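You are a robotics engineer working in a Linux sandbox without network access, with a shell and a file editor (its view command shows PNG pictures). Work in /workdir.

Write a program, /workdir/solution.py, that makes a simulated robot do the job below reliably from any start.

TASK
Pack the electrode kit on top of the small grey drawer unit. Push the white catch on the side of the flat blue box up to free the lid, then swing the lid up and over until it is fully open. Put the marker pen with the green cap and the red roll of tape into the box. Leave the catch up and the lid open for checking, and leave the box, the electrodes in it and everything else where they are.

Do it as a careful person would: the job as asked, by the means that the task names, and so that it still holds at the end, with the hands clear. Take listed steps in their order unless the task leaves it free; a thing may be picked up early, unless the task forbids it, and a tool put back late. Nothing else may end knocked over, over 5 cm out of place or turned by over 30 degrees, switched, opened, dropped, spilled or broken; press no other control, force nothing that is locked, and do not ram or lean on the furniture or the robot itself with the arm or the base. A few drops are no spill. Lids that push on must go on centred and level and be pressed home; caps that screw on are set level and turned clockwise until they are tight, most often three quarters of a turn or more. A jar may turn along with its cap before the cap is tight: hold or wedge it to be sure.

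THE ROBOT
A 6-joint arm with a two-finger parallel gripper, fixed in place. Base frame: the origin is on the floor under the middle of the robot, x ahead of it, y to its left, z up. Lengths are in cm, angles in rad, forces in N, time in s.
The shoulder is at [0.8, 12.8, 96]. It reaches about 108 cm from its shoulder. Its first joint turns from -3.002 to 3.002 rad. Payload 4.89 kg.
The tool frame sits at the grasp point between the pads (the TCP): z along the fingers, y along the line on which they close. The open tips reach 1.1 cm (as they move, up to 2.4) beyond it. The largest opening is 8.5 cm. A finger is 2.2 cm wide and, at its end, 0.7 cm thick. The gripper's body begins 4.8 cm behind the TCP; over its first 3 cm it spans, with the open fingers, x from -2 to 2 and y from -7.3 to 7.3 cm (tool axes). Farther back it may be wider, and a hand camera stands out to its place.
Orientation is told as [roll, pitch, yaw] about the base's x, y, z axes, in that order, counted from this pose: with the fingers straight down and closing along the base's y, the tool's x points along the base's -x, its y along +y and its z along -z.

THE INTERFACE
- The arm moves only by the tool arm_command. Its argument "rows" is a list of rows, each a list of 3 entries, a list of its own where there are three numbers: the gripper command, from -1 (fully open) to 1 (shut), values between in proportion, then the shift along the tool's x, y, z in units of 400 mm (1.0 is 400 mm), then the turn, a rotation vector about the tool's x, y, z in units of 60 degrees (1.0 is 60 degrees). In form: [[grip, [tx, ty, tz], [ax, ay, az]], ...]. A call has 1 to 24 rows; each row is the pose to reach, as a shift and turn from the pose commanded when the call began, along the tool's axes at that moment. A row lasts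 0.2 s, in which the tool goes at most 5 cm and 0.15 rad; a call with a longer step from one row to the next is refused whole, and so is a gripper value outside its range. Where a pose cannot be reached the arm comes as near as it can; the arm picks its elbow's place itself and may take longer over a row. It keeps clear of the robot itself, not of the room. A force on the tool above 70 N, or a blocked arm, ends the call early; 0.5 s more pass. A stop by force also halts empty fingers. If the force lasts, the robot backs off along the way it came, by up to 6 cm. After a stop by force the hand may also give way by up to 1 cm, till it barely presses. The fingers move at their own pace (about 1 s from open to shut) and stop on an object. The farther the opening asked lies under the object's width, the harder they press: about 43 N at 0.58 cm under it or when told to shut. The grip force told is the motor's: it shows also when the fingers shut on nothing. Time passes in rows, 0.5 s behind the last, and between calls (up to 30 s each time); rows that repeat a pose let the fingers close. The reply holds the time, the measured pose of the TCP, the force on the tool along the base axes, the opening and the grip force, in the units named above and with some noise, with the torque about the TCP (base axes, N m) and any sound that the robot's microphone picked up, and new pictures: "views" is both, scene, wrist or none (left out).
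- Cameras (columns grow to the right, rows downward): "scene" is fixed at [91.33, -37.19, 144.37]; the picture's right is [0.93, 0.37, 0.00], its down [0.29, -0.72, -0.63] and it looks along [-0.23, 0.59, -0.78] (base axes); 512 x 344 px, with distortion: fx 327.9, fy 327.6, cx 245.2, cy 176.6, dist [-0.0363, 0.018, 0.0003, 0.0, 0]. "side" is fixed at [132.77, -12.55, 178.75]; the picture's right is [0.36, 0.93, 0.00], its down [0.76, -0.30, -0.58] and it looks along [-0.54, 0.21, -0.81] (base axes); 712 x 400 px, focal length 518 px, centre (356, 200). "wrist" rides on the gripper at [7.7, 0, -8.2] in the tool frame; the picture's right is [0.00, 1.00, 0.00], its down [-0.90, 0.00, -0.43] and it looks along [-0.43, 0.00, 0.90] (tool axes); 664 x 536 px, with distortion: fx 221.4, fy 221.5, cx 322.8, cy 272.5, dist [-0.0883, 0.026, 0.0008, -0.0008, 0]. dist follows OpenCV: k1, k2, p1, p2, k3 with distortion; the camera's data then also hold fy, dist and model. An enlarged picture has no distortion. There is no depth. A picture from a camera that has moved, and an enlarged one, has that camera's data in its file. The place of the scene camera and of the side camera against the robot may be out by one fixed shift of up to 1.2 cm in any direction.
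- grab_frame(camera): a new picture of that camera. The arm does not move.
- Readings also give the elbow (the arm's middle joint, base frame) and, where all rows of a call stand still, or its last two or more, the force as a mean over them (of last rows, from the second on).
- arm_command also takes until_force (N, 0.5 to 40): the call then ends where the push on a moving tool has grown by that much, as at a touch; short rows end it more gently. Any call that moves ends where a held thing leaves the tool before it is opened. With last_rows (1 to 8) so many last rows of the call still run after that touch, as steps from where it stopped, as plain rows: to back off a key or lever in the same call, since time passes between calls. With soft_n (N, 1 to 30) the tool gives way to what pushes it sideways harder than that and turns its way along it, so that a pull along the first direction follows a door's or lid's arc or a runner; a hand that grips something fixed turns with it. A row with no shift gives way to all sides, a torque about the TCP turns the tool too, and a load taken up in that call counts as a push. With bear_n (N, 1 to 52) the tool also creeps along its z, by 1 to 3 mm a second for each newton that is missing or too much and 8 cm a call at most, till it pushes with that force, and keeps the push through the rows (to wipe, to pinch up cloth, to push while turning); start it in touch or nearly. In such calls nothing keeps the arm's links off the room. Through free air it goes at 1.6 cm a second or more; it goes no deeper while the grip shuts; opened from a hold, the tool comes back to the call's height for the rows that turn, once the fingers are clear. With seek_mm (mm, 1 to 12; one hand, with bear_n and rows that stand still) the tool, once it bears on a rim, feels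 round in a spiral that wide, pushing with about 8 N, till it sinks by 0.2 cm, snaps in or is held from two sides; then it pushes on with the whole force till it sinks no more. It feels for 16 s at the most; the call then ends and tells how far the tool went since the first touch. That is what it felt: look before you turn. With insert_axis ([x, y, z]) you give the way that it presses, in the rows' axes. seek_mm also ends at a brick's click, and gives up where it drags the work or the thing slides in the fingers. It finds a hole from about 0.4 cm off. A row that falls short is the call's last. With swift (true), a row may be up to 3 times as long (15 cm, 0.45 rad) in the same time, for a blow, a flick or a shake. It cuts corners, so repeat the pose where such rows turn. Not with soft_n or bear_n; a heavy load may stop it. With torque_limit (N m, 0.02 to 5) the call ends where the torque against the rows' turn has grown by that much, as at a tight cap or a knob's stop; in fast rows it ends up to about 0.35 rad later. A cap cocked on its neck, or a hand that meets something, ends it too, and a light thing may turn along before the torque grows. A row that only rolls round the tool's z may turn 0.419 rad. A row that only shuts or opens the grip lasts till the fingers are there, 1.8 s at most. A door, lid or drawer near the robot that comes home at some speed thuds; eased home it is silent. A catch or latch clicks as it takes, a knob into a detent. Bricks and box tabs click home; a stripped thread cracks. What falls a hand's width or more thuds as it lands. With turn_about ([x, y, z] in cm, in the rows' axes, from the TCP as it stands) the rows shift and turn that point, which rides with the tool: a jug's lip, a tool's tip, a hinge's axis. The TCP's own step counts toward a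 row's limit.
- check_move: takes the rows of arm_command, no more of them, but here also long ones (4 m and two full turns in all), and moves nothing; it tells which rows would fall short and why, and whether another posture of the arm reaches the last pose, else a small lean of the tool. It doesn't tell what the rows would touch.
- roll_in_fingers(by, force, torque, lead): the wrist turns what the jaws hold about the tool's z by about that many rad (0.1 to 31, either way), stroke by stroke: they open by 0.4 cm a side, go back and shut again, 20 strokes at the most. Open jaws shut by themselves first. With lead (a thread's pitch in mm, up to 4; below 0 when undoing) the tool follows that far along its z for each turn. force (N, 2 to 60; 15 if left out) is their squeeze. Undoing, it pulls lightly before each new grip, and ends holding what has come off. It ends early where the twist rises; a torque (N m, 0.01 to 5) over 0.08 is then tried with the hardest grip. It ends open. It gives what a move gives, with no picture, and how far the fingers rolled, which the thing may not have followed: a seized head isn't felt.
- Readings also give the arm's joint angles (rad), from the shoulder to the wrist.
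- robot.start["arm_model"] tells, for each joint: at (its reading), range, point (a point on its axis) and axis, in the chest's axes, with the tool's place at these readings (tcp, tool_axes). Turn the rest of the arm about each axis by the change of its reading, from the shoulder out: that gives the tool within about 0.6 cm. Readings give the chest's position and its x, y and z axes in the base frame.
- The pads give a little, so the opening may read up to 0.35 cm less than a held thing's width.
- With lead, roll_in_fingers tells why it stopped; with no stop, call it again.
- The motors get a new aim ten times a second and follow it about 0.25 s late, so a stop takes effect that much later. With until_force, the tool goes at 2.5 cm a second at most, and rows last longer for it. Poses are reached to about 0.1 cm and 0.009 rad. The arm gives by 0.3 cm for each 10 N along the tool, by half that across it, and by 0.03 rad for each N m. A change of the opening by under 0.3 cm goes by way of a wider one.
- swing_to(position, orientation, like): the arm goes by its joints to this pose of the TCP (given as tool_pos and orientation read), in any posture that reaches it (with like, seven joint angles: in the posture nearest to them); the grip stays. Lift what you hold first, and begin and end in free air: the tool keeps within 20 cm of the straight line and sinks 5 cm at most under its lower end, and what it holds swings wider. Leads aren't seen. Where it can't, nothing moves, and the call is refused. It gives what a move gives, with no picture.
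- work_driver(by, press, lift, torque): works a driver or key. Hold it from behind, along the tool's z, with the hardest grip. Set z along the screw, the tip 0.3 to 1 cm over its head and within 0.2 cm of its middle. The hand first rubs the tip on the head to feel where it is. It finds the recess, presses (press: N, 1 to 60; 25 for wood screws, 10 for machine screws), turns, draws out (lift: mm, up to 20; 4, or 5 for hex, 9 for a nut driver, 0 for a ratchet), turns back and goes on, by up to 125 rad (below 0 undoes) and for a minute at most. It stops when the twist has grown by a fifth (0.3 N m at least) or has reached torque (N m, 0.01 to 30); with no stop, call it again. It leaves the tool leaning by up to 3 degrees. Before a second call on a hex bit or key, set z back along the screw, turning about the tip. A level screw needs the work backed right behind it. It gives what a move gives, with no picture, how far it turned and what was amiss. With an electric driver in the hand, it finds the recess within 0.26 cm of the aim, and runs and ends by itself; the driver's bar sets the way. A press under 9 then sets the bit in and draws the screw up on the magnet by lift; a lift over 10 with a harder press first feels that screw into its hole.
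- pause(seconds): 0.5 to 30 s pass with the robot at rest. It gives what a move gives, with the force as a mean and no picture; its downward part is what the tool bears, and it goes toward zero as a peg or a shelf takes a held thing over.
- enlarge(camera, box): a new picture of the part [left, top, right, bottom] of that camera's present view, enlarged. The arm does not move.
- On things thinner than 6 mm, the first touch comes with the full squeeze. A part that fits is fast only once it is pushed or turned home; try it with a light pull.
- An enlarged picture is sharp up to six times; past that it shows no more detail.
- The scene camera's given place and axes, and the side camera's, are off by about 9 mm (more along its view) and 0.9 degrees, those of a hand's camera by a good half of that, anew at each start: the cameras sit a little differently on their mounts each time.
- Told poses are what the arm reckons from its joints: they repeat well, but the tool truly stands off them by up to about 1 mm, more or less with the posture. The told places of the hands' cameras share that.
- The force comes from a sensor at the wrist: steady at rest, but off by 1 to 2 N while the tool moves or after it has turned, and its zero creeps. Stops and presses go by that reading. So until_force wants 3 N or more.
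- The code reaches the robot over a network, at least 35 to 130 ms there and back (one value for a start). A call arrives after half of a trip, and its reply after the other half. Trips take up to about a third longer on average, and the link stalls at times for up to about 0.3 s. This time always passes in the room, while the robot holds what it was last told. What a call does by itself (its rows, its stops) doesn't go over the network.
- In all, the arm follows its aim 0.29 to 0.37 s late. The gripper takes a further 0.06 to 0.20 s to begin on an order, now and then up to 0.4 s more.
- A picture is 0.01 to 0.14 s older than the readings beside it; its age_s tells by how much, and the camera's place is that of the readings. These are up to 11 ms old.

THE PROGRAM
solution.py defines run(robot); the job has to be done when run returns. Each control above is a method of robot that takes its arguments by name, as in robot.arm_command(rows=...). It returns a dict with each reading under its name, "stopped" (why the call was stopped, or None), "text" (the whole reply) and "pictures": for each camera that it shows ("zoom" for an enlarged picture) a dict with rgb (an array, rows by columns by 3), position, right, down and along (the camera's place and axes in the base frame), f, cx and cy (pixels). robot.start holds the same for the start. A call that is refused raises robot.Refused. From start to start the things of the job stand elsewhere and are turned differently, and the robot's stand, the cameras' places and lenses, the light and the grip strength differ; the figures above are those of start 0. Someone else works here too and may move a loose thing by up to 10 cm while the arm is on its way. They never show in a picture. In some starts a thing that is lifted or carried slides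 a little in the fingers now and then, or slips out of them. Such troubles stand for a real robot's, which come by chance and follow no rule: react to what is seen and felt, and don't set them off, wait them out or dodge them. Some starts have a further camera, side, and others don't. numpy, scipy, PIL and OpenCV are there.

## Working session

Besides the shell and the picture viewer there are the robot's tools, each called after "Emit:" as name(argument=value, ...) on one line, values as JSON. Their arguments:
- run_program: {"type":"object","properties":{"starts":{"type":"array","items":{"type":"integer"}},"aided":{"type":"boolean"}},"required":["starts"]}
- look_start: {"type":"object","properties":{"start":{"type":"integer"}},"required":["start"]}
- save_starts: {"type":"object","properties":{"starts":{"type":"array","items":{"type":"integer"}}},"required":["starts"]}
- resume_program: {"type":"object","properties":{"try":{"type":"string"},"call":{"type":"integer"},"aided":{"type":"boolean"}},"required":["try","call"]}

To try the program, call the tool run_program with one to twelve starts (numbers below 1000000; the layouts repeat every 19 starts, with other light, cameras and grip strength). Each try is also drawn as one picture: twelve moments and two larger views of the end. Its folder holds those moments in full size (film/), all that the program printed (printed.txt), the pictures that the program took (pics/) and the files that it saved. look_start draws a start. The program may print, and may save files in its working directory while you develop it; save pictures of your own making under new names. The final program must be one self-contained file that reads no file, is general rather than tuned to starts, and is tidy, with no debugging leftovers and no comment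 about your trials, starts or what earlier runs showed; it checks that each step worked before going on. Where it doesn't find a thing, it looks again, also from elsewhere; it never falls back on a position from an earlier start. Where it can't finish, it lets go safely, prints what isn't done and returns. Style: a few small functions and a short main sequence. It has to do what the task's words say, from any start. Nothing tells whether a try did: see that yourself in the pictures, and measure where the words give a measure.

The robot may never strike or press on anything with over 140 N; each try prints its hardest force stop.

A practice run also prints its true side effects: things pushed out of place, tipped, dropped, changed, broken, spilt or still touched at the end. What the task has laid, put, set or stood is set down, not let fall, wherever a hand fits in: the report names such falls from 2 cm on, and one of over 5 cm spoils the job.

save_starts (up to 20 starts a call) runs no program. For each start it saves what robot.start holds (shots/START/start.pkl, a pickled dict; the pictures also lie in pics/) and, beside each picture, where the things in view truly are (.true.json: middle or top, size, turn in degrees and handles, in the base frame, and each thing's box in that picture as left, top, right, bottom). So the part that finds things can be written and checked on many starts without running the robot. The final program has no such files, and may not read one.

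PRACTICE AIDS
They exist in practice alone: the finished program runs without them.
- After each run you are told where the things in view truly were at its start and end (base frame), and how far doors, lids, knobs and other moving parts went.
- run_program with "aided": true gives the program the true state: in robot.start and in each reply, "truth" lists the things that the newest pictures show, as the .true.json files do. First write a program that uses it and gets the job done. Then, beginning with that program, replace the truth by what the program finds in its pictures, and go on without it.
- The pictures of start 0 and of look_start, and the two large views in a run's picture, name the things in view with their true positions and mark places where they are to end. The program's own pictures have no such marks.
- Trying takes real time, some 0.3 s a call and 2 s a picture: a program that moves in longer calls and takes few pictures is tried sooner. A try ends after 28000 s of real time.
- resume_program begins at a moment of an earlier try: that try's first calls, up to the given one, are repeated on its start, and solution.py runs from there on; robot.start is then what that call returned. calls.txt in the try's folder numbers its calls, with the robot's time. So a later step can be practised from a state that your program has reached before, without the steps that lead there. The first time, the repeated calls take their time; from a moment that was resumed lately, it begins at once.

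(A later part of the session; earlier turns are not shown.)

```bash
cd /workdir && ls -la . dev runs && wc -l dev/main.py dev/shim.py && cat dev/main.py
```

```text
.:
total 40
drwxr-xr-x  8 agent agent 4096 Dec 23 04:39 .
drwxr-xr-x 22 root  root  4096 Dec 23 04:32 ..
drwxr-xr-x  2 agent agent 4096 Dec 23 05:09 dev
drwxr-xr-x  2 agent agent 4096 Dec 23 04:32 pics
drwxr-xr-x 13 agent agent 4096 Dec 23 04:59 runs
drwxr-xr-x 40 agent agent 4096 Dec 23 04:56 shots
-rw-r--r--  1 agent agent 4269 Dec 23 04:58 solution.py
drwxr-xr-x  3 agent agent 4096 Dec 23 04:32 start0
drwxr-xr-x  2 agent agent 4096 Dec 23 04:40 v

dev:
total 80
drwxr-xr-x 2 agent agent  4096 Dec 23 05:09 .
drwxr-xr-x 8 agent agent  4096 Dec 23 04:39 ..
-rw-r--r-- 1 agent agent  2196 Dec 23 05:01 cal_test.py
-rw-r--r-- 1 agent agent   903 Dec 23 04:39 e1.py
-rw-r--r-- 1 agent agent  2025 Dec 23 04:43 e2.py
-rw-r--r-- 1 agent agent   489 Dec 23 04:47 e3.py
-rw-r--r-- 1 agent agent  1458 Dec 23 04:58 e4.py
-rw-r--r-- 1 agent agent  2811 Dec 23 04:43 lib.py
-rw-r--r-- 1 agent agent 29107 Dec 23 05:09 main.py
-rw-r--r-- 1 agent agent   959 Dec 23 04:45 ortho.py
-rw-r--r-- 1 agent agent   647 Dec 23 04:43 sheet.py
-rw-r--r-- 1 agent agent  2897 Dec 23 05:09 shim.py
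-rw-r--r-- 1 agent agent   769 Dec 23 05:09 t_coarse.py

runs:
total 52
drwxr-xr-x 13 agent agent 4096 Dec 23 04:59 .
drwxr-xr-x  8 agent agent 4096 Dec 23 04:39 ..
drwxr-xr-x  4 agent agent 4096 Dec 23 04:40 002_start0
drwxr-xr-x  4 agent agent 4096 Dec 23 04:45 003_start0
drwxr-xr-x  4 agent agent 4096 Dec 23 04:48 004_start0
drwxr-xr-x  4 agent agent 4096 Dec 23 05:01 006_start1
drwxr-xr-x  4 agent agent 4096 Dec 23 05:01 006_start10
drwxr-xr-x  4 agent agent 4096 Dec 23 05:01 006_start13
drwxr-xr-x  4 agent agent 4096 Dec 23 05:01 006_start15
drwxr-xr-x  4 agent agent 4096 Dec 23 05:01 006_start2
drwxr-xr-x  4 agent agent 4096 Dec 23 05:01 006_start3
drwxr-xr-x  4 agent agent 4096 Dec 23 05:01 006_start7
drwxr-xr-x  4 agent agent 4096 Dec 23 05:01 006_start8
  651 dev/main.py
   51 dev/shim.py
  702 total
"""Open the electrode box and pack the marker pen and the roll of tape into it.

Lengths are in cm. A thing's pose is (x, y, z of the surface under it, yaw). A hand pose is
(x, y, z, yaw, lean); a positive lean tips the fingers away from the hand camera's side.
The box's own x points from its tab to its hinge, and its y to the end with the catch.
"""
from collections import namedtuple
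from itertools import product

import cv2
import numpy as np
from scipy.optimize import least_squares, minimize
from scipy.spatial.transform import Rotation

TRIES = 5
UNIT_HEIGHT = 60.0  # first guess, measured during calibration
TRAVEL_HEIGHT = 25.0  # over the unit: clears the open lid
FULL_OPENING = 8.5
WRIST_LENGTH, WRIST_REACH, ARM_ROOT = 24.2, 89.5, np.array([6.0, 0.0, 96.0])
RIM, LID_TOP, FLOOR, INSIDE = 4.4, 4.88, 0.4, np.array([6.65, 10.25])
HINGE, CATCH = np.array([7.3, 0.0, RIM]), np.array([-7.7, 6.5, 0.0])
LABEL = np.array([1.5, 5.5])
LID_OPEN, CATCH_OPEN = 105, 90


class Unfinished(Exception):
    """A step could not be done."""


# ---------------------------------------------------------------- shapes

def turn(axis, angle):
    return Rotation.from_euler(axis, angle).as_matrix()


def placed(points, pose):
    return np.asarray(points) @ turn("z", pose[3]).T + pose[:3]


def local(points, pose):
    return (np.asarray(points) - pose[:3]) @ turn("z", pose[3])


def grid(*spans, step=0.5):
    axes = [np.linspace(low, high, int(np.ceil((high - low) / step)) + 1) for low, high in spans]
    return np.stack(np.meshgrid(*axes), -1).reshape(-1, len(spans))


def prism(half_x, half_y, radius, *heights):
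    """Outlines of a rectangle with round corners, at the given heights."""
    angles = (np.arange(48) + 0.5) * np.pi / 24
    ring = np.c_[np.cos(angles), np.sin(angles)]
    outline = np.sign(ring) * [half_x - radius, half_y - radius] + radius * ring
    return np.vstack([np.c_[outline, np.full(len(ring), z)] for z in heights])


def disc(radius, *heights):
    return prism(radius, radius, radius, *heights)


def rod(radius, *ends):
    return disc(radius, *ends)[:, ::-1] + [0, 0, radius]


def swung(points, lid):
    return (points - HINGE) @ turn("y", np.radians(lid)).T + HINGE


# patches: (convex solids, holes) that show in the colour; body: points to keep the hand off.
Shape = namedtuple("Shape", "colour patches body")
# half: footprint; yaws, shifts: possible grips; spot: its favoured place in the box.
Item = namedtuple("Item", "width opening half yaws shifts spot")

SHAPES = {
    "marker pen": Shape("green", [([rod(0.88, 2.05, 6.7)], []), ([rod(0.82, -6.75, -5.95)], [])],
                        grid((-6.75, 6.75), (-0.9, 0.9), (1.8, 1.8))),
    "tape": Shape("red", [([disc(3.1, 0, 1.9)], [disc(2.05, 1.9)])], disc(3.1, 1.9)),
    "tub": Shape("yellow", [([disc(5.9, 10.1, 11.1)], [disc(4.9, 11.1)])],
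                 np.vstack([disc(5.9, 11.1, 10.1), disc(5.3, 7, 3)])),
    "stapler": Shape("red", [([prism(7.3, 1.7, 1.2, 3.6, 5.0)], [])],
                     grid((-7.7, 7.7), (-1.9, 1.9), (5.6, 5.6))),
}
ITEMS = {
    "marker pen": Item(1.7, 4.0, (6.75, 1.0), (0, 180), (0, -1.5, 1.5, -3), (-3.0, -2.6)),
    "tape": Item(6.2, 8.2, (3.1, 3.1), range(0, 360, 10), (0,), (2.0, -2.6)),
}


def box_shape(lid):
    lid_parts = [prism(6.9, 10.5, 1.3, RIM, LID_TOP), prism(0.8, 3, 0.1, RIM, LID_TOP) - [7.7, 0, 0]]
    solids = [prism(6.9, 10.5, 1.3, 0.5, RIM)] + [swung(part, lid) for part in lid_parts]
    label = [prism(*LABEL, 0, LID_TOP)] if lid == 0 else []
    x, y = INSIDE
    walls = [grid((-x, x), (side * y, side * y), (RIM, RIM)) for side in (-1, 1)]
    walls += [grid((side * x, side * x), (-y, y), (RIM, RIM)) for side in (-1, 1)]
    body = walls + [swung(grid((-8.5, 6.9), (-10.5, 10.5), (RIM, RIM), step=1.0), lid),
                    grid((-0.6, 0.6), (-1.6, 2.7), (7, 7)) + CATCH]
    return Shape("blue", [(solids, label)], np.vstack(body))


# ---------------------------------------------------------------- pictures

def colour_gains(rgb):
    """Gains that make the mostly grey room grey."""
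    pixels = rgb.reshape(-1, 3).astype(np.float32)
    level = pixels.max(axis=1)
    pixels = pixels[(level >= min(70, np.median(level))) & (level < 245)] + 1
    return 1 / np.median(pixels / pixels.mean(axis=1, keepdims=True), axis=0)


class View:
    """A picture without distortion or colour cast, and the camera that took it."""

    def __init__(self, picture, gains):
        self.lens = np.array([[picture["f"], 0, picture["cx"]],
                              [0, picture.get("fy", picture["f"]), picture["cy"]], [0, 0, 1]])
        rgb = cv2.undistort(picture["rgb"], self.lens, np.array(picture.get("dist", np.zeros(5))))
        smooth = cv2.GaussianBlur(rgb.astype(np.float32), (0, 0), 0.7)
        self.rgb = np.minimum(smooth * gains, 255 * gains.min())
        self.told = picture["position"], np.array([picture[k] for k in ("right", "down", "along")])
        self.position, self.axes = self.told

    def correct(self, mount, tool_axes):
        """Apply the hand camera's mounting error (shift and turn, in the tool's axes)."""
        self.position = self.told[0] + tool_axes @ mount[:3]
        self.axes = self.told[1] @ Rotation.from_rotvec(tool_axes @ mount[3:]).as_matrix().T
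        return self

    def pixels(self, points):
        seen = (np.atleast_2d(points) - self.position) @ self.axes.T @ self.lens.T
        return seen[:, :2] / np.maximum(seen[:, 2:], 1.0)

    def on_level(self, pixels, z):
        rays = np.c_[pixels, np.ones(len(pixels))] @ np.linalg.inv(self.lens).T @ self.axes
        return self.position + rays * (z - self.position[2]) / np.minimum(rays[:, 2:], -0.01)

    def sample(self, image, points):
        at = self.pixels(points).astype(np.float32)[None]
        return cv2.remap(image, at, None, cv2.INTER_LINEAR)[0]

    def mask(self, colour):
        r, g, b = np.moveaxis(self.rgb, 2, 0)
        strong, weak, least = {"blue": (b, r, 0.13), "red": (r, g, 0.17),
                               "green": (g, np.maximum(r, b), 0.09),
                               "yellow": (np.minimum(r, g), b, 0.09)}[colour]
        return np.uint8(255 * ((strong - weak) / (strong + weak + 25) > least))


def likeness(view, mask, shape, pose):
    """How well the shape at this pose covers the mask around it, from 0 to 1."""
    scores = []
    for solids, holes in shape.patches:
        outlines = [view.pixels(placed(part, pose)) for part in solids + holes]
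        corners = np.vstack(outlines)
        scale = 160 / max(np.ptp(corners, axis=0).max(), 1)
        shift = 100 - scale * (corners.min(axis=0) + corners.max(axis=0)) / 2
        seen = cv2.warpAffine(mask, np.c_[scale * np.eye(2), shift], (200, 200))
        drawn = np.zeros_like(seen)
        for index, outline in enumerate(outlines):
            hull = cv2.convexHull(np.int32(16 * (scale * outline + shift)))
            cv2.fillConvexPoly(drawn, hull, 255 * (index < len(solids)), cv2.LINE_AA, 4)
        scores.append(np.minimum(seen, drawn).sum() / max(np.maximum(seen, drawn).sum(), 1))
    return np.mean(scores)


def fit(view, shape, guesses):
    """Refine the best guess, either way round; return its likeness and pose."""
    mask = view.mask(shape.colour)
    guess = max(guesses, key=lambda pose: likeness(view, mask, shape, pose))
    moves = np.array([[1, 0, 0, 0], [0, 1, 0, 0], [0, 0, 0, 0.1]])
    results = []
    for start in (guess, guess + [0, 0, 0, np.pi]):
        best = minimize(lambda step: -likeness(view, mask, shape, start + step @ moves), np.zeros(3),
                        method="Nelder-Mead",
                        options={"initial_simplex": 0.5 * np.eye(4, 3), "xatol": 0.01, "fatol": 1e-3})
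        results.append((-best.fun, start + best.x @ moves))
    return max(results, key=lambda result: result[0])


def find(view, shape, top):
    """Try the shape on each patch of its colour within reach; return likeness and pose."""
    contours, _ = cv2.findContours(view.mask(shape.colour), cv2.RETR_LIST, cv2.CHAIN_APPROX_NONE)
    anchor = np.vstack(shape.patches[0][0]).mean(axis=0)
    guesses = []
    for contour in sorted(contours, key=cv2.contourArea)[-6:]:
        spot = view.on_level(contour.mean(axis=0), top + anchor[2])[0]
        if np.hypot(*spot[:2]) < 115:
            guesses += [np.r_[spot - turn("z", yaw) @ anchor, yaw]
                        for yaw in np.radians(np.arange(0, 360, 6))]
    return fit(view, shape, guesses) if guesses else (0.0, None)


def label_outline(view):
    contours, tree = cv2.findContours(view.mask("blue"), cv2.RETR_CCOMP, cv2.CHAIN_APPROX_NONE)
    holes = [contour for index, contour in enumerate(contours) if tree[0, index, 3] >= 0]
    return max(holes, key=cv2.contourArea)[:, 0] if holes else np.zeros((1, 2))


def catch_angle(view, box):
    """The turn of the catch at which its top faces lie on the whitest pixels."""
    faces = np.vstack([grid((-1.3, 1.3), (-0.15, 0.15), (6.9, 6.9), step=0.15),
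                       grid((1.7, 2.5), (-0.35, 0.35), (5.35, 5.35), step=0.15)])
    white = view.rgb.min(axis=2)
    return max(range(-10, 101, 2), key=lambda angle: view.sample(
        white, placed(placed(faces, np.r_[CATCH, np.radians(angle)]), box)).mean())


# ---------------------------------------------------------------- the hand

def tool_axes(pose):
    return turn("z", pose[3]) @ turn("y", -pose[4]) @ np.diag([-1.0, 1.0, -1.0])


def tip_length(opening):
    return np.interp(opening, [1.5, 3.0, 6.2, FULL_OPENING], [2.4, 2.33, 1.82, 1.1])


def drawn_back(pose, distance):
    return pose - np.r_[distance * tool_axes(pose)[:, 2], 0, 0]


def raised_to(pose, z):
    return drawn_back(pose, max(0.0, z - pose[2]) / np.cos(pose[4]))


def wrist_roll(pose):
    """The yaw counted from the middle of the last joint's range."""
    return (pose[3] - np.arctan2(pose[1], pose[0]) + 0.17 + np.pi) % (2 * np.pi) - np.pi


def unwound(pose):
    return np.r_[pose[:3], np.arctan2(pose[1], pose[0]) - 0.17 + wrist_roll(pose), pose[4]]


def overreach(pose):
    return np.linalg.norm(drawn_back(pose, WRIST_LENGTH)[:3] - ARM_ROOT) - WRIST_REACH


def reachable(pose):
    return overreach(pose) <= 0 and abs(wrist_roll(pose)) < 2.85


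def between(start, end, step):
    span = np.abs(end - start)
    count = int(max(np.linalg.norm(span[:3]) / step, np.linalg.norm(span[3:]) / 0.11)) + 1
    return list(np.linspace(start, end, count + 1)[1:])


class Hand:
    def __init__(self, robot):
        self.robot, self.opening, self.mount = robot, FULL_OPENING, np.zeros(6)
        self.gains = {name: colour_gains(picture["rgb"])
                      for name, picture in robot.start["pictures"].items()}
        self.read(robot.start)
        self.first_view = self.picture(robot.start["pictures"]["wrist"], "wrist")
        self.first_place = self.pose[:3], self.axes

    def read(self, reply):
        _, pitch, yaw = reply["orientation"]
        self.pose = unwound(np.r_[reply["tool_pos"], yaw, -pitch])
        self.axes = Rotation.from_euler("xyz", reply["orientation"]).as_matrix() * [-1, 1, -1]
        self.width = reply["grip_width"]

    def row(self, pose):
        shift = (pose[:3] - self.pose[:3]) @ self.axes / 40
        spin = Rotation.from_matrix(self.axes.T @ tool_axes(pose)).as_rotvec() / np.radians(60)
        return [1 - 2 * self.opening / FULL_OPENING, shift.tolist(), spin.tolist()]

    def move(self, *corners, step=3.5, **guard):
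        """Go through these poses in straight lines; False if something stopped the hand."""
        corners = [self.pose] + [unwound(pose) for pose in corners]
        poses = [pose for leg in zip(corners, corners[1:]) for pose in between(*leg, step)]
        poses.append(corners[-1])
        for first in range(0, len(poses), 24):
            rows = [self.row(pose) for pose in poses[first:first + 24]]
            reply = self.robot.arm_command(rows=rows, **guard)
            self.read(reply)
            if reply["stopped"]:
                return False
        return True

    def grip(self, opening):
        self.opening = opening
        self.read(self.robot.arm_command(rows=[[1 - 2 * opening / FULL_OPENING, [0] * 3, [0] * 3]]))

    def travel(self, pose, top):
        """Go up, across and down to a pose in free air."""
        level = top + TRAVEL_HEIGHT
        if not self.move(raised_to(self.pose, level), raised_to(pose, level), pose):
            raise Unfinished("the hand was stopped on its way")

    def picture(self, picture, camera):
        view = View(picture, self.gains[camera])
        return view.correct(self.mount, self.axes) if camera == "wrist" else view

    def frame(self, camera):
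        return self.picture(self.robot.grab_frame(camera=camera)["pictures"][camera], camera)

    def zoom(self, point, radius):
        """An enlarged picture from the hand camera of what lies within radius of the point."""
        origin, axes = self.first_place
        point = origin + axes @ self.axes.T @ (point - self.pose[:3])
        middle = self.first_view.pixels(point)[0]
        half = self.first_view.lens[0, 0] * radius / np.linalg.norm(point - self.first_view.position)
< truncated lines 352-372 >
...* 2).sum(axis=0).min())


def hand_gap(cloud, pose, opening):
    side, tip = opening / 2, tip_length(opening)
    blocks = [(-1.1, 1.1, side + 1.3, tip + 0.5), (-2, 2, side + 3.2, tip - 4), (-2, 2, 7.4, tip - 6),
              (-5.5, 3.8, 1.8, -8.3), (-3.8, 3.8, 3.8, -10), (0, 9.7, 1.3, -8.2)]
    return gap(cloud, pose[:3], tool_axes(pose), blocks)


def load_gap(cloud, pose, hold, item, opening):
    """Clearance of the hand and of the item that it holds."""
    thing = held_pose(pose, hold)
    block = (-item.half[0], item.half[0], item.half[1], 0)
    return min(hand_gap(cloud, pose, opening), gap(cloud, thing[:3], tool_axes([*thing, 0]), [block]))


def hand_pose(thing, hold):
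    """The hand's pose for a thing's pose; hold is the hand's pose in the thing's frame."""
    return unwound(np.r_[placed(hold[:3], thing), thing[3] + hold[3], hold[4]])


def held_pose(pose, hold):
    yaw = pose[3] - hold[3]
    return np.r_[pose[:3] - turn("z", yaw) @ hold[:3], yaw]


# ---------------------------------------------------------------- what is where

class Scene:
    """What the robot has seen on the drawer unit so far."""

    def __init__(self):
        self.top, self.box, self.lid, self.catch = UNIT_HEIGHT, None, 0, 0
        self.things, self.contents = {}, np.empty((0, 3))

    def note(self, view, names=SHAPES):
        """Note the things that the view shows, and return their names."""
        found = {name: find(view, SHAPES[name], self.top) for name in names}
        found = {name: pose for name, (score, pose) in found.items() if score > 0.6}
        self.things.update(found)
        return set(found)

    def obstacles(self, but):
        bodies = [placed(SHAPES[name].body, pose) for name, pose in self.things.items() if name != but]
        return np.vstack(bodies + [placed(box_shape(self.lid).body, self.box), self.contents])

    def in_box(self, name):
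        outline = local(placed(SHAPES[name].body, self.things[name]), self.box)
        return bool(np.all(np.abs(outline[:, :2]) < INSIDE + 0.5))


def spot_box(hand, scene):
    """Find the shut box roughly: in the fixed cameras, else with the hand camera."""
    def views():
        yield from (hand.frame(camera) for camera in hand.gains if camera != "wrist")
        for bearing in np.radians([0, -40, 40, -80, 80]):
            hand.hover(50 * np.array([np.cos(bearing), np.sin(bearing)]), 45, bearing, scene.top)
            yield hand.frame("wrist")

    for view in views():
        score, pose = find(view, box_shape(0), scene.top)
        if score > 0.72:
            scene.box = pose
            return
    raise Unfinished("the blue box was not found")


def calibrate(hand, scene):
    """Fit the hand camera's mount and the unit's height to four views of the box's label."""
    label, bearing = placed([0, 0, LID_TOP], scene.box), np.arctan2(scene.box[1], scene.box[0])
    shots = []
    for yaw, lean, offset in ((0, 0, (4, 0, 24)), (1.4, 0, (2, -4, 15)), (0, 0.55, (1, 0, 17)),
                              (-1.4, 0, (2, 4, 15))):
        pose = np.r_[label, bearing + yaw, lean]
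        pose[:3] -= tool_axes(pose) @ offset
        hand.move(pose)
        view = hand.zoom(label, 11)
        shots.append((view, hand.axes, label_outline(view)))

    def misfit(values):
        mount, box, bleed = values[:6], values[6:10], values[10]
        parts = [mount / [50, 50, 50, 1, 1, 1]]
        for view, axes, outline in shots:
            edge = local(view.correct(mount, axes).on_level(outline, box[2] + LID_TOP), box)
            parts.append(((np.abs(edge[:, :2]) - LABEL).max(axis=1) - bleed) / np.sqrt(len(edge)))
        return np.concatenate(parts)

    result = least_squares(misfit, np.r_[np.zeros(6), scene.box, 0], x_scale="jac")
    if np.linalg.norm(result.fun[6:]) > 0.12 or abs(result.x[10]) > 0.2:
        return False
    hand.mount, scene.box, scene.top = result.x[:6], result.x[6:10], result.x[8]
    return True


def look_at_box(hand, scene):
    """Measure the box's place, its lid, its catch and what lies in it."""
    hand.opening = FULL_OPENING
    for height, radius, swing in ((30, 19, 0), (38, 32, 0), (38, 32, 0.8), (38, 32, -0.8)):
        hand.hover(placed([-1, 0, 0], scene.box), height, scene.box[3] + swing, scene.top)
        view = hand.zoom(placed([2, 0, 7], scene.box), radius)
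        score, pose = max((find(view, box_shape(lid), scene.top) for lid in (0, LID_OPEN)),
                          key=lambda result: result[0])
        if score > 0.7:
            break
    else:
        raise Unfinished("the box is no longer to be seen")
    blue = view.mask("blue")
    scene.box, scene.catch = pose, catch_angle(view, pose)
    scene.lid = max(range(0, 115, 3), key=lambda lid: likeness(view, blue, box_shape(lid), pose))
    floor = placed(grid((-6, 6), (-9.6, 9.6), (1.1, 1.1), step=0.3), pose)
    scene.contents = floor[(view.sample(blue, floor) < 128) & (scene.lid > 90)]
    return view


def search(hand, scene, name):
    """Look for a loose thing where it was last seen, then all over the unit."""
    hand.opening = FULL_OPENING
    last = scene.things.get(name, scene.box)
    for spot, height, swing in ((last, 30, 0), (scene.box, 38, -1.4), (scene.box, 38, 1.4),
                                (last, 30, -2.2), (last, 30, 2.2), (scene.box, 38, 0)):
        hand.hover(spot, height, np.arctan2(spot[1], spot[0]) + swing, scene.top)
        if name in scene.note(hand.zoom(spot[:3], 24)) or name in scene.note(hand.frame("wrist")):
            return
    for camera in hand.gains:
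        if name in scene.note(hand.frame(camera), [name]):
            return
    raise Unfinished(f"the {name} was not found")


# ---------------------------------------------------------------- the steps

def find_box(hand, scene):
    for _ in range(TRIES):
        spot_box(hand, scene)
        hand.hover(scene.box, 36, np.arctan2(scene.box[1], scene.box[0]), scene.top)
        view = hand.zoom(scene.box[:3], 36)
        score, pose = find(view, box_shape(0), scene.top)
        if score > 0.72:
            scene.box = pose
            if calibrate(hand, scene):
                return
    raise Unfinished("the box could not be measured")


def free_catch(hand, scene):
    """The catch is a turn-button on an upright post: take its fin and give it its quarter turn."""
    for _ in range(TRIES):
        look_at_box(hand, scene)
        if scene.catch > CATCH_OPEN - 8:
            return
        fin = placed(CATCH + [0, 0, 5.7 + tip_length(0)], scene.box)
        angles = np.radians([scene.catch if scene.catch > 6 else 0, CATCH_OPEN])
        ways = [[np.r_[fin, scene.box[3] + side + angle, 0] for angle in angles] for side in (0, np.pi)]
        start, end = next((way for way in ways if -2.85 < wrist_roll(way[0]) < wrist_roll(way[1]) < 2.85))
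        hand.opening = 2.8
        hand.travel(drawn_back(start, 4), scene.top)
        if hand.move(start, step=0.5, until_force=6):
            hand.grip(0)
            if 0.2 < hand.width < 0.9:
                hand.move(end, until_force=25)
            hand.grip(2.2)
    raise Unfinished("the catch did not open")


def open_lid(hand, scene):
    """Slip the shut fingers under the tab and lead the lid round its hinge."""
    def fingertip_at(radius, angle):
        corner = HINGE + radius * np.array([-np.cos(np.radians(angle)), 0, np.sin(np.radians(angle))])
        pose = np.r_[placed(corner, scene.box), scene.box[3], np.radians(35)]
        return pose - np.r_[tool_axes(pose) @ [-1.1, 0, tip_length(0)], 0, 0]

    for _ in range(TRIES):
        if scene.lid > LID_OPEN - 7:
            return
        if scene.catch <= CATCH_OPEN - 8:
            free_catch(hand, scene)
        hand.opening = 0
        under_tab = fingertip_at(15.0, -7.5)
        hand.travel(drawn_back(under_tab, 4.5), scene.top)
        if hand.move(under_tab, step=0.5, until_force=5):
            angles = np.linspace(-7.5, LID_OPEN - 3, 24)[1:]
            radii = np.interp(angles, [-7.5, 0, 30, 60], [15.0, 14.7, 14.4, 13.2])
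            hand.move(*map(fingertip_at, radii, angles), step=1.5, until_force=12)
        hand.move(raised_to(hand.pose, scene.top + TRAVEL_HEIGHT))
        look_at_box(hand, scene)
    raise Unfinished("the lid did not open fully")


def choose_hold(scene, name):
    """The reachable grip with the most room, near upright, with the wrist toward the box."""
    item, cloud, options = ITEMS[name], scene.obstacles(name), []
    for yaw, lean, shift in product(item.yaws, (0, 10, -10, 20, -20, 30), item.shifts):
        tips = np.r_[shift, 0, 0.3 + 1.1 * abs(np.sin(np.radians(lean))), np.radians([yaw, lean])]
        hold = drawn_back(tips, tip_length(item.width))
        pose = hand_pose(scene.things[name], hold)
        if reachable(pose) and reachable(drawn_back(pose, TRAVEL_HEIGHT)):
            room = hand_gap(cloud, pose, item.opening)
            wrist = np.linalg.norm(drawn_back(pose, WRIST_LENGTH)[:2] - scene.box[:2])
            cost = 0.04 * abs(lean - 2) + 0.3 * abs(shift) + 0.1 * abs(wrist_roll(pose)) + 0.05 * wrist
            options.append((2 * min(room, 1.5) - cost, room, hold))
    options = [option for option in options if option[1] > 0.2]
    if not options:
        raise Unfinished(f"there is no room to take the {name}")
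    return max(options, key=lambda option: option[0])[2]


def pick(hand, scene, name):
    """Take the thing after a last close look; return how it is held, or None."""
    item, hold, planned = ITEMS[name], choose_hold(scene, name), scene.things[name]
    hand.opening = FULL_OPENING
    hand.travel(drawn_back(hand_pose(planned, hold), 12), scene.top)
    if name not in scene.note(hand.zoom(planned[:3], 11), [name]):
        return None
    if len(item.yaws) > 2:
        scene.things[name][3] = planned[3]
    pose = hand_pose(scene.things[name], hold)
    if np.any(np.abs(pose - hand_pose(planned, hold)) > [2, 2, 2, 0.3, 1]) \
            or hand_gap(scene.obstacles(name), pose, item.opening) < 0.1:
        return None
    hand.grip(item.opening)
    if hand.move(drawn_back(pose, 6)) and hand.move(pose, step=0.5, until_force=6):
        hand.grip(0)
        if abs(hand.width - item.width) < 0.5:
            return hold
        hand.grip(item.opening)
    return None


def choose_spot(scene, name, hold):
    """A hand pose that lays the held thing on free floor in the box, near its favoured place."""
    item, cloud, options = ITEMS[name], scene.obstacles(name), []
    yaws = np.radians([90, -90]) if len(item.yaws) == 2 else np.radians(range(0, 360, 30)) - hold[3]
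    for (x, y), yaw in product(item.spot + grid((-6, 6), (-4, 4)), yaws):
        spot = np.array([x, y, FLOOR, yaw])
        if np.all(np.abs(placed(SHAPES[name].body, spot)[:, :2]) < INSIDE):
            pose = hand_pose(np.r_[placed(spot[:3], scene.box), scene.box[3] + yaw], hold)
            cost = 0.1 * np.hypot(x - item.spot[0], y - item.spot[1]) + 0.03 * abs(wrist_roll(pose))
            options += [(cost, pose)] if reachable(pose) else []
    best_score, best = -np.inf, None
    for cost, pose in sorted(options, key=lambda option: option[0]):
        if 0.8 - cost < best_score:
            break
        room = load_gap(cloud, pose, hold, item, item.width + 1.0)
        if room > 0.1 and min(room, 0.8) - cost > best_score:
            best_score, best = min(room, 0.8) - cost, pose
    return best


def carry(hand, scene, name, hold, goal):
    """Bring the thing over the goal, no higher than it takes to clear what stands between."""
    item, cloud = ITEMS[name], scene.obstacles(name)
    for height in (6, 8.5, 13, 17, TRAVEL_HEIGHT - 2):
        start, end = (raised_to(pose, scene.top + hold[2] + height) for pose in (hand.pose, goal))
        if all(load_gap(cloud, pose, hold, item, item.width) > 1.2
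               for pose in between(unwound(start), unwound(end), 1.0)[2:-2]):
            break
    return hand.move(start, end, step=2.0)


def measure_hold(hand, name, hold):
    """Correct the hold by how far the thing has slid between the fingers."""
    expected = held_pose(hand.pose, hold)
    along = np.r_[np.cos(hand.pose[3]), np.sin(hand.pose[3]), 0, 0]
    view = hand.zoom(expected[:3], 8)
    mask = view.mask(SHAPES[name].colour)
    score, slide = max((likeness(view, mask, SHAPES[name], expected + slide * along), slide)
                       for slide in np.arange(-4, 4, 0.1))
    return hold - np.r_[slide * along[:3] @ turn("z", expected[3]), 0, 0] if score > 0.2 else hold


def set_down(hand, pose):
    """Lower what is held until it rests; False if it meets something well above the pose."""
    if hand.move(drawn_back(pose, 1.2), step=0.5, until_force=4):
        hand.move(drawn_back(pose, -0.5), step=0.15, until_force=4)
    return hand.pose[2] < pose[2] + 1.8


def holding(hand, name):
    return abs(hand.width - ITEMS[name].width) < 0.7 and hand.opening == 0


def put_in_box(hand, scene, name, hold):
    """Lay the held thing in the box; if there is no way in, lay it back where it was."""
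    origin = hand.pose
    goal = choose_spot(scene, name, hold)
    if goal is not None and carry(hand, scene, name, hold, goal):
        for _ in range(3):
            hold = measure_hold(hand, name, hold)
            goal = choose_spot(scene, name, hold)
            if goal is None or not holding(hand, name) or not carry(hand, scene, name, hold, goal):
                break
            scene.things[name] = held_pose(goal, hold)
            if set_down(hand, goal) or not holding(hand, name):
                return hand.grip(ITEMS[name].width + 1.0)
            hand.move(raised_to(hand.pose, goal[2] + 6))
    if holding(hand, name) and carry(hand, scene, name, hold, origin):
        set_down(hand, origin)
    scene.things[name] = held_pose(np.r_[hand.pose[:2], origin[2], hand.pose[3:]], hold)
    return hand.grip(ITEMS[name].width + 1.0)


def pack(hand, scene, name):
    for _ in range(2 * TRIES):
        search(hand, scene, name)
        hold = None if scene.in_box(name) else pick(hand, scene, name)
        if hold is not None:
            put_in_box(hand, scene, name, hold)
        hand.move(raised_to(hand.pose, scene.top + TRAVEL_HEIGHT))
        if name in scene.note(look_at_box(hand, scene), ITEMS) and scene.in_box(name):
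            return
    raise Unfinished(f"the {name} is not in the box")


def run(robot):
    hand, scene = Hand(robot), Scene()
    try:
        find_box(hand, scene)
        hand.hover(scene.box, 38, np.arctan2(scene.box[1], scene.box[0]), scene.top)
        scene.note(hand.zoom(scene.box[:3], 45))
        free_catch(hand, scene)
        open_lid(hand, scene)
        for name in ITEMS:
            pack(hand, scene, name)
        print("Done: the catch and the lid are open, and the marker pen and the tape are in the box.")
    except (Unfinished, robot.Refused) as trouble:
        print(f"Not finished: {trouble}.")
```

```bash
cd /workdir && cat dev/shim.py dev/t_coarse.py dev/sheet.py dev/ortho.py
```

```text
# ---- development shim
import pickle as _pk, time as _time
_LOG=[]; _T={}
def _r(x):
    if isinstance(x,(tuple,list)): return [_r(v) for v in x]
    if isinstance(x,np.ndarray): return np.round(x,2).tolist()
    if isinstance(x,(float,np.floating)): return round(float(x),2)
    return x
class _Spy:
    def __init__(s,robot):
        s._r=robot; s.start=robot.start; s.Refused=robot.Refused; s.n=0; s._truth(robot.start)
    def _truth(s,r):
        for t in r.get('truth') or []:
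            old=_T.get(t['name']); _T[t['name']]=t
            if 'drawer' in t['name'] or 'electrode' in t['name'] and 'snap' in t['name']: continue
            if old and (old['centre']!=t['centre'] or old.get('now')!=t.get('now') or old.get('yaw')!=t.get('yaw')):
                print('      TRUTH',t['name'],t['centre'],t.get('yaw',t.get('now')),t.get('tilt',''))
    def __getattr__(s,k):
        f=getattr(s._r,k)
        def g(**kw):
            r=f(**kw); s.n+=1; s._truth(r)
            if k=='arm_command':
                extra=[l for l in r['text'].split('\n') if l.split(':')[0] not in ('time_s','tool_pos','orientation','wrist_force','wrist_torque','grip_width','grasp_force','joint angles','elbow','chest position','chest axes',"joints allow a turn about the tool's z of")]
                print(f"    #{s.n} t{r['time_s']} n{len(kw['rows'])} {r['tool_pos']} {r['orientation'][1:]} F{r['wrist_force']} w{r['grip_width']} {kw.get('until_force','')} {extra or ''}")
                _LOG.append(('q',s.n,r['joint angles']))
            return r
        return g
def _wrap(name,show=True):
    f=globals()[name]
    def g(*a,**k):
        t=_time.process_time(); out=f(*a,**k); dt=_time.process_time()-t
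        sc=[x for x in a if isinstance(x,Scene)]
        if name=='find':
            print('   find',a[1].colour,len(a[1].body),_r(out[0]),None if out[1] is None else _r(np.r_[out[1][:3],np.degrees(out[1][3])%360]),f'{dt:.1f}s')
        elif name in('look_at_box','calibrate'):
            s=sc[0]; print(name,_r(np.r_[s.box[:3],np.degrees(s.box[3])%360]),'lid',s.lid,'catch',s.catch,'contents',len(s.contents),_r(a[0].mount) if name=='calibrate' else '',out if name=='calibrate' else '')
        else: print(name,[x for x in a if isinstance(x,str)],_r(out),f'{dt:.1f}s')
        return out
    globals()[name]=g
for _n in 'find look_at_box calibrate choose_hold choose_spot measure_hold carry set_down pick search free_catch open_lid put_in_box'.split():
    if _n in globals(): _wrap(_n)
_pic=Hand.picture
def _picture(self,picture,camera):
    v=_pic(self,picture,camera); _LOG.append(('pic',getattr(self.robot,'n',0),camera,{k:x for k,x in picture.items() if k!='rgb'},self.mount,self.pose,self.axes,self.gains[camera],dict(_T))); return v
Hand.picture=_picture
_run=run
def run(robot):
    try: _run(_Spy(robot))
    finally: _pk.dump((_LOG,robot.start['arm_model']),open('log.pkl','wb'))
import sys,pickle,json,glob,time,numpy as np
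from main import *
bad=0
for d in sorted(glob.glob('../shots/*'),key=lambda p:int(p.split('/')[-1])):
    st=pickle.load(open(d+'/start.pkl','rb'))
    T={t['name']:t for f in glob.glob(d+'/pics/*.true.json') for t in json.load(open(f))['things']}
    line=d.split('/')[-1]
    for cam in ('scene','side','wrist'):
        p=st['pictures'][cam]; v=View(p,colour_gains(p['rgb']))
        line+=' | '+cam
        for nm,shape,tn in (('B',box_shape(0),'electrode box lid'),('M',SHAPES['marker pen'],'marker pen'),('T',SHAPES['tape'],'insulating tape')):
            s,q=find(v,shape,60)
            e=np.linalg.norm(q[:2]-T[tn]['centre'][:2]) if q is not None else -1
            line+=f' {nm}{s:.2f}/{e:4.1f}'
    print(line)
import sys,glob,cv2,numpy as np,os
def sheet(fs,out,cols=4,w=480):
    ims=[]
    for f in fs:
        i=cv2.imread(f); h=int(w*0.8); s=min(w/i.shape[1],h/i.shape[0]); i=cv2.resize(i,None,fx=s,fy=s,interpolation=cv2.INTER_AREA)
        c=np.zeros((h,w,3),np.uint8); c[:i.shape[0],:i.shape[1]]=i[:h,:w]
        cv2.putText(c,'/'.join(f.split('/')[-3::2])[:-4],(3,16),0,0.5,(0,255,255),1); ims.append(c)
    while len(ims)%cols: ims.append(np.zeros_like(ims[0]))
    cv2.imwrite(out,np.vstack([np.hstack(ims[i:i+cols]) for i in range(0,len(ims),cols)]))
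if __name__=='__main__':
    sheet(sys.argv[4:],sys.argv[1],int(sys.argv[2]),int(sys.argv[3]))
import json,cv2,numpy as np
from lib import *
def load(f):
    d=json.load(open(f[:-4]+'.json'))
    for k in ('position','right','down','along'): d[k]=np.array(d[k],float)
    d['rgb']=cv2.imread(f)[:,:,::-1]
    return d
def ortho(pic,o,u,v,ur,vr,res):
    U,V=np.meshgrid(np.arange(*ur,res),np.arange(*vr,res))
    P=o+U[...,None]*u+V[...,None]*v
    q=project(pic,P.reshape(-1,3)).reshape(*U.shape,2).astype(np.float32)
    im=cv2.remap(np.ascontiguousarray(pic['rgb'][:,:,::-1]),q[...,0],q[...,1],cv2.INTER_LINEAR)
    return im
def grid(im,ur,vr,res):
    im=im.copy()
    for x in range(int(np.ceil(ur[0])),int(ur[1])+1):
        px=int(round((x-ur[0])/res)); cv2.putText(im,str(x),(px,12),0,0.4,(0,255,255),1)
        for y in range(int(np.ceil(vr[0])),int(vr[1])+1):
            py=int(round((y-vr[0])/res)); cv2.circle(im,(px,py),1,(0,0,255),-1)
            if x==int(np.ceil(ur[0])): cv2.putText(im,str(y),(0,py),0,0.4,(0,255,255),1)
    return im
```

```bash
cd /workdir && sed -n 262,310p dev/main.py
```

```text
        self.width = reply["grip_width"]

    def row(self, pose):
        shift = (pose[:3] - self.pose[:3]) @ self.axes / 40
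        spin = Rotation.from_matrix(self.axes.T @ tool_axes(pose)).as_rotvec() / np.radians(60)
        return [1 - 2 * self.opening / FULL_OPENING, shift.tolist(), spin.tolist()]

    def move(self, *corners, step=3.5, **guard):
        """Go through these poses in straight lines; False if something stopped the hand."""
        corners = [self.pose] + [unwound(pose) for pose in corners]
        poses = [pose for leg in zip(corners, corners[1:]) for pose in between(*leg, step)]
        poses.append(corners[-1])
        for first in range(0, len(poses), 24):
            rows = [self.row(pose) for pose in poses[first:first + 24]]
            reply = self.robot.arm_command(rows=rows, **guard)
            self.read(reply)
            if reply["stopped"]:
                return False
        return True

    def grip(self, opening):
        self.opening = opening
        self.read(self.robot.arm_command(rows=[[1 - 2 * opening / FULL_OPENING, [0] * 3, [0] * 3]]))

    def travel(self, pose, top):
        """Go up, across and down to a pose in free air."""
        level = top + TRAVEL_HEIGHT
        if not self.move(raised_to(self.pose, level), raised_to(pose, level), pose):
            raise Unfinished("the hand was stopped on its way")

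    def picture(self, picture, camera):
        view = View(picture, self.gains[camera])
        return view.correct(self.mount, self.axes) if camera == "wrist" else view

    def frame(self, camera):
        return self.picture(self.robot.grab_frame(camera=camera)["pictures"][camera], camera)

    def zoom(self, point, radius):
        """An enlarged picture from the hand camera of what lies within radius of the point."""
        origin, axes = self.first_place
        point = origin + axes @ self.axes.T @ (point - self.pose[:3])
        middle = self.first_view.pixels(point)[0]
        half = self.first_view.lens[0, 0] * radius / np.linalg.norm(point - self.first_view.position)
        box = np.clip([middle - half, middle + half], 0, self.first_view.rgb.shape[1::-1])
        reply = self.robot.enlarge(camera="wrist", box=box.astype(int).ravel().tolist())
        return self.picture(reply["pictures"]["zoom"], "wrist")

    def hover(self, point, height, yaw, top):
        """Stand upright over a point, or as near to that as the arm reaches."""
```

View /workdir/start0/pics/000_scene.png

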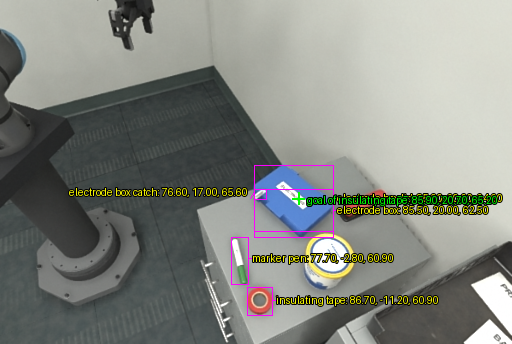

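```bash
cd /workdir && python3 dev/sheet.py v/a.png 3 600 shots/2/pics/*scene.png shots/2/pics/*side.png shots/6/pics/*scene.png shots/11/pics/*scene.png shots/11/pics/*side.png shots/15/pics/*side.png shots/624/pics/*scene.png shots/2/pics/*wrist.png shots/11/pics/*wrist.png; nproc; ls shots/2/pics; cat shots/2/pics/*scene.true.json | head -c 3000
```

```text
2
000_scene.json
000_scene.png
000_scene.true.json
000_side.json
000_side.png
000_side.true.json
000_wrist.json
000_wrist.png
000_wrist.true.json
{"time_s": 0.0, "things": [{"name": "electrode box catch", "centre": [61.3, 6.5, 65.6], "handles": [[61.2, 6.3, 66.0]], "moves": "turns", "axis": [0.0, 0.0, 1.0], "pivot": [61.2, 6.3, 64.9], "now": -0.0, "shut_open": [0.0, 90.0], "box": [224, 300, 244, 321]}, {"name": "electrode box lid", "centre": [71.2, 7.1, 64.6], "handles": [[65.8, 1.7, 64.7]], "moves": "turns", "axis": [-0.71, 0.71, 0.0], "pivot": [76.4, 12.3, 64.4], "now": -0.0, "shut_open": [0.0, 105.0], "box": [122, 261, 244, 359]}, {"name": "marker pen", "centre": [65.1, -2.7, 60.9], "size": [13.5, 2.0, 1.8], "yaw": 136.0, "tilt": 0, "foot_top_z": [60.0, 61.8], "box": [196, 258, 245, 303]}, {"name": "electrode box", "centre": [70.7, 6.6, 62.5], "size": [21.0, 15.4, 4.9], "yaw": 135.0, "tilt": 0, "foot_top_z": [60.0, 64.9], "box": [124, 305, 244, 359]}, {"name": "insulating tape", "centre": [72.0, -15.0, 60.9], "size": [6.2, 6.2, 1.9], "yaw": -133.0, "tilt": 0, "foot_top_z": [60.0, 61.9], "box": [180, 221, 207, 247]}]}
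```

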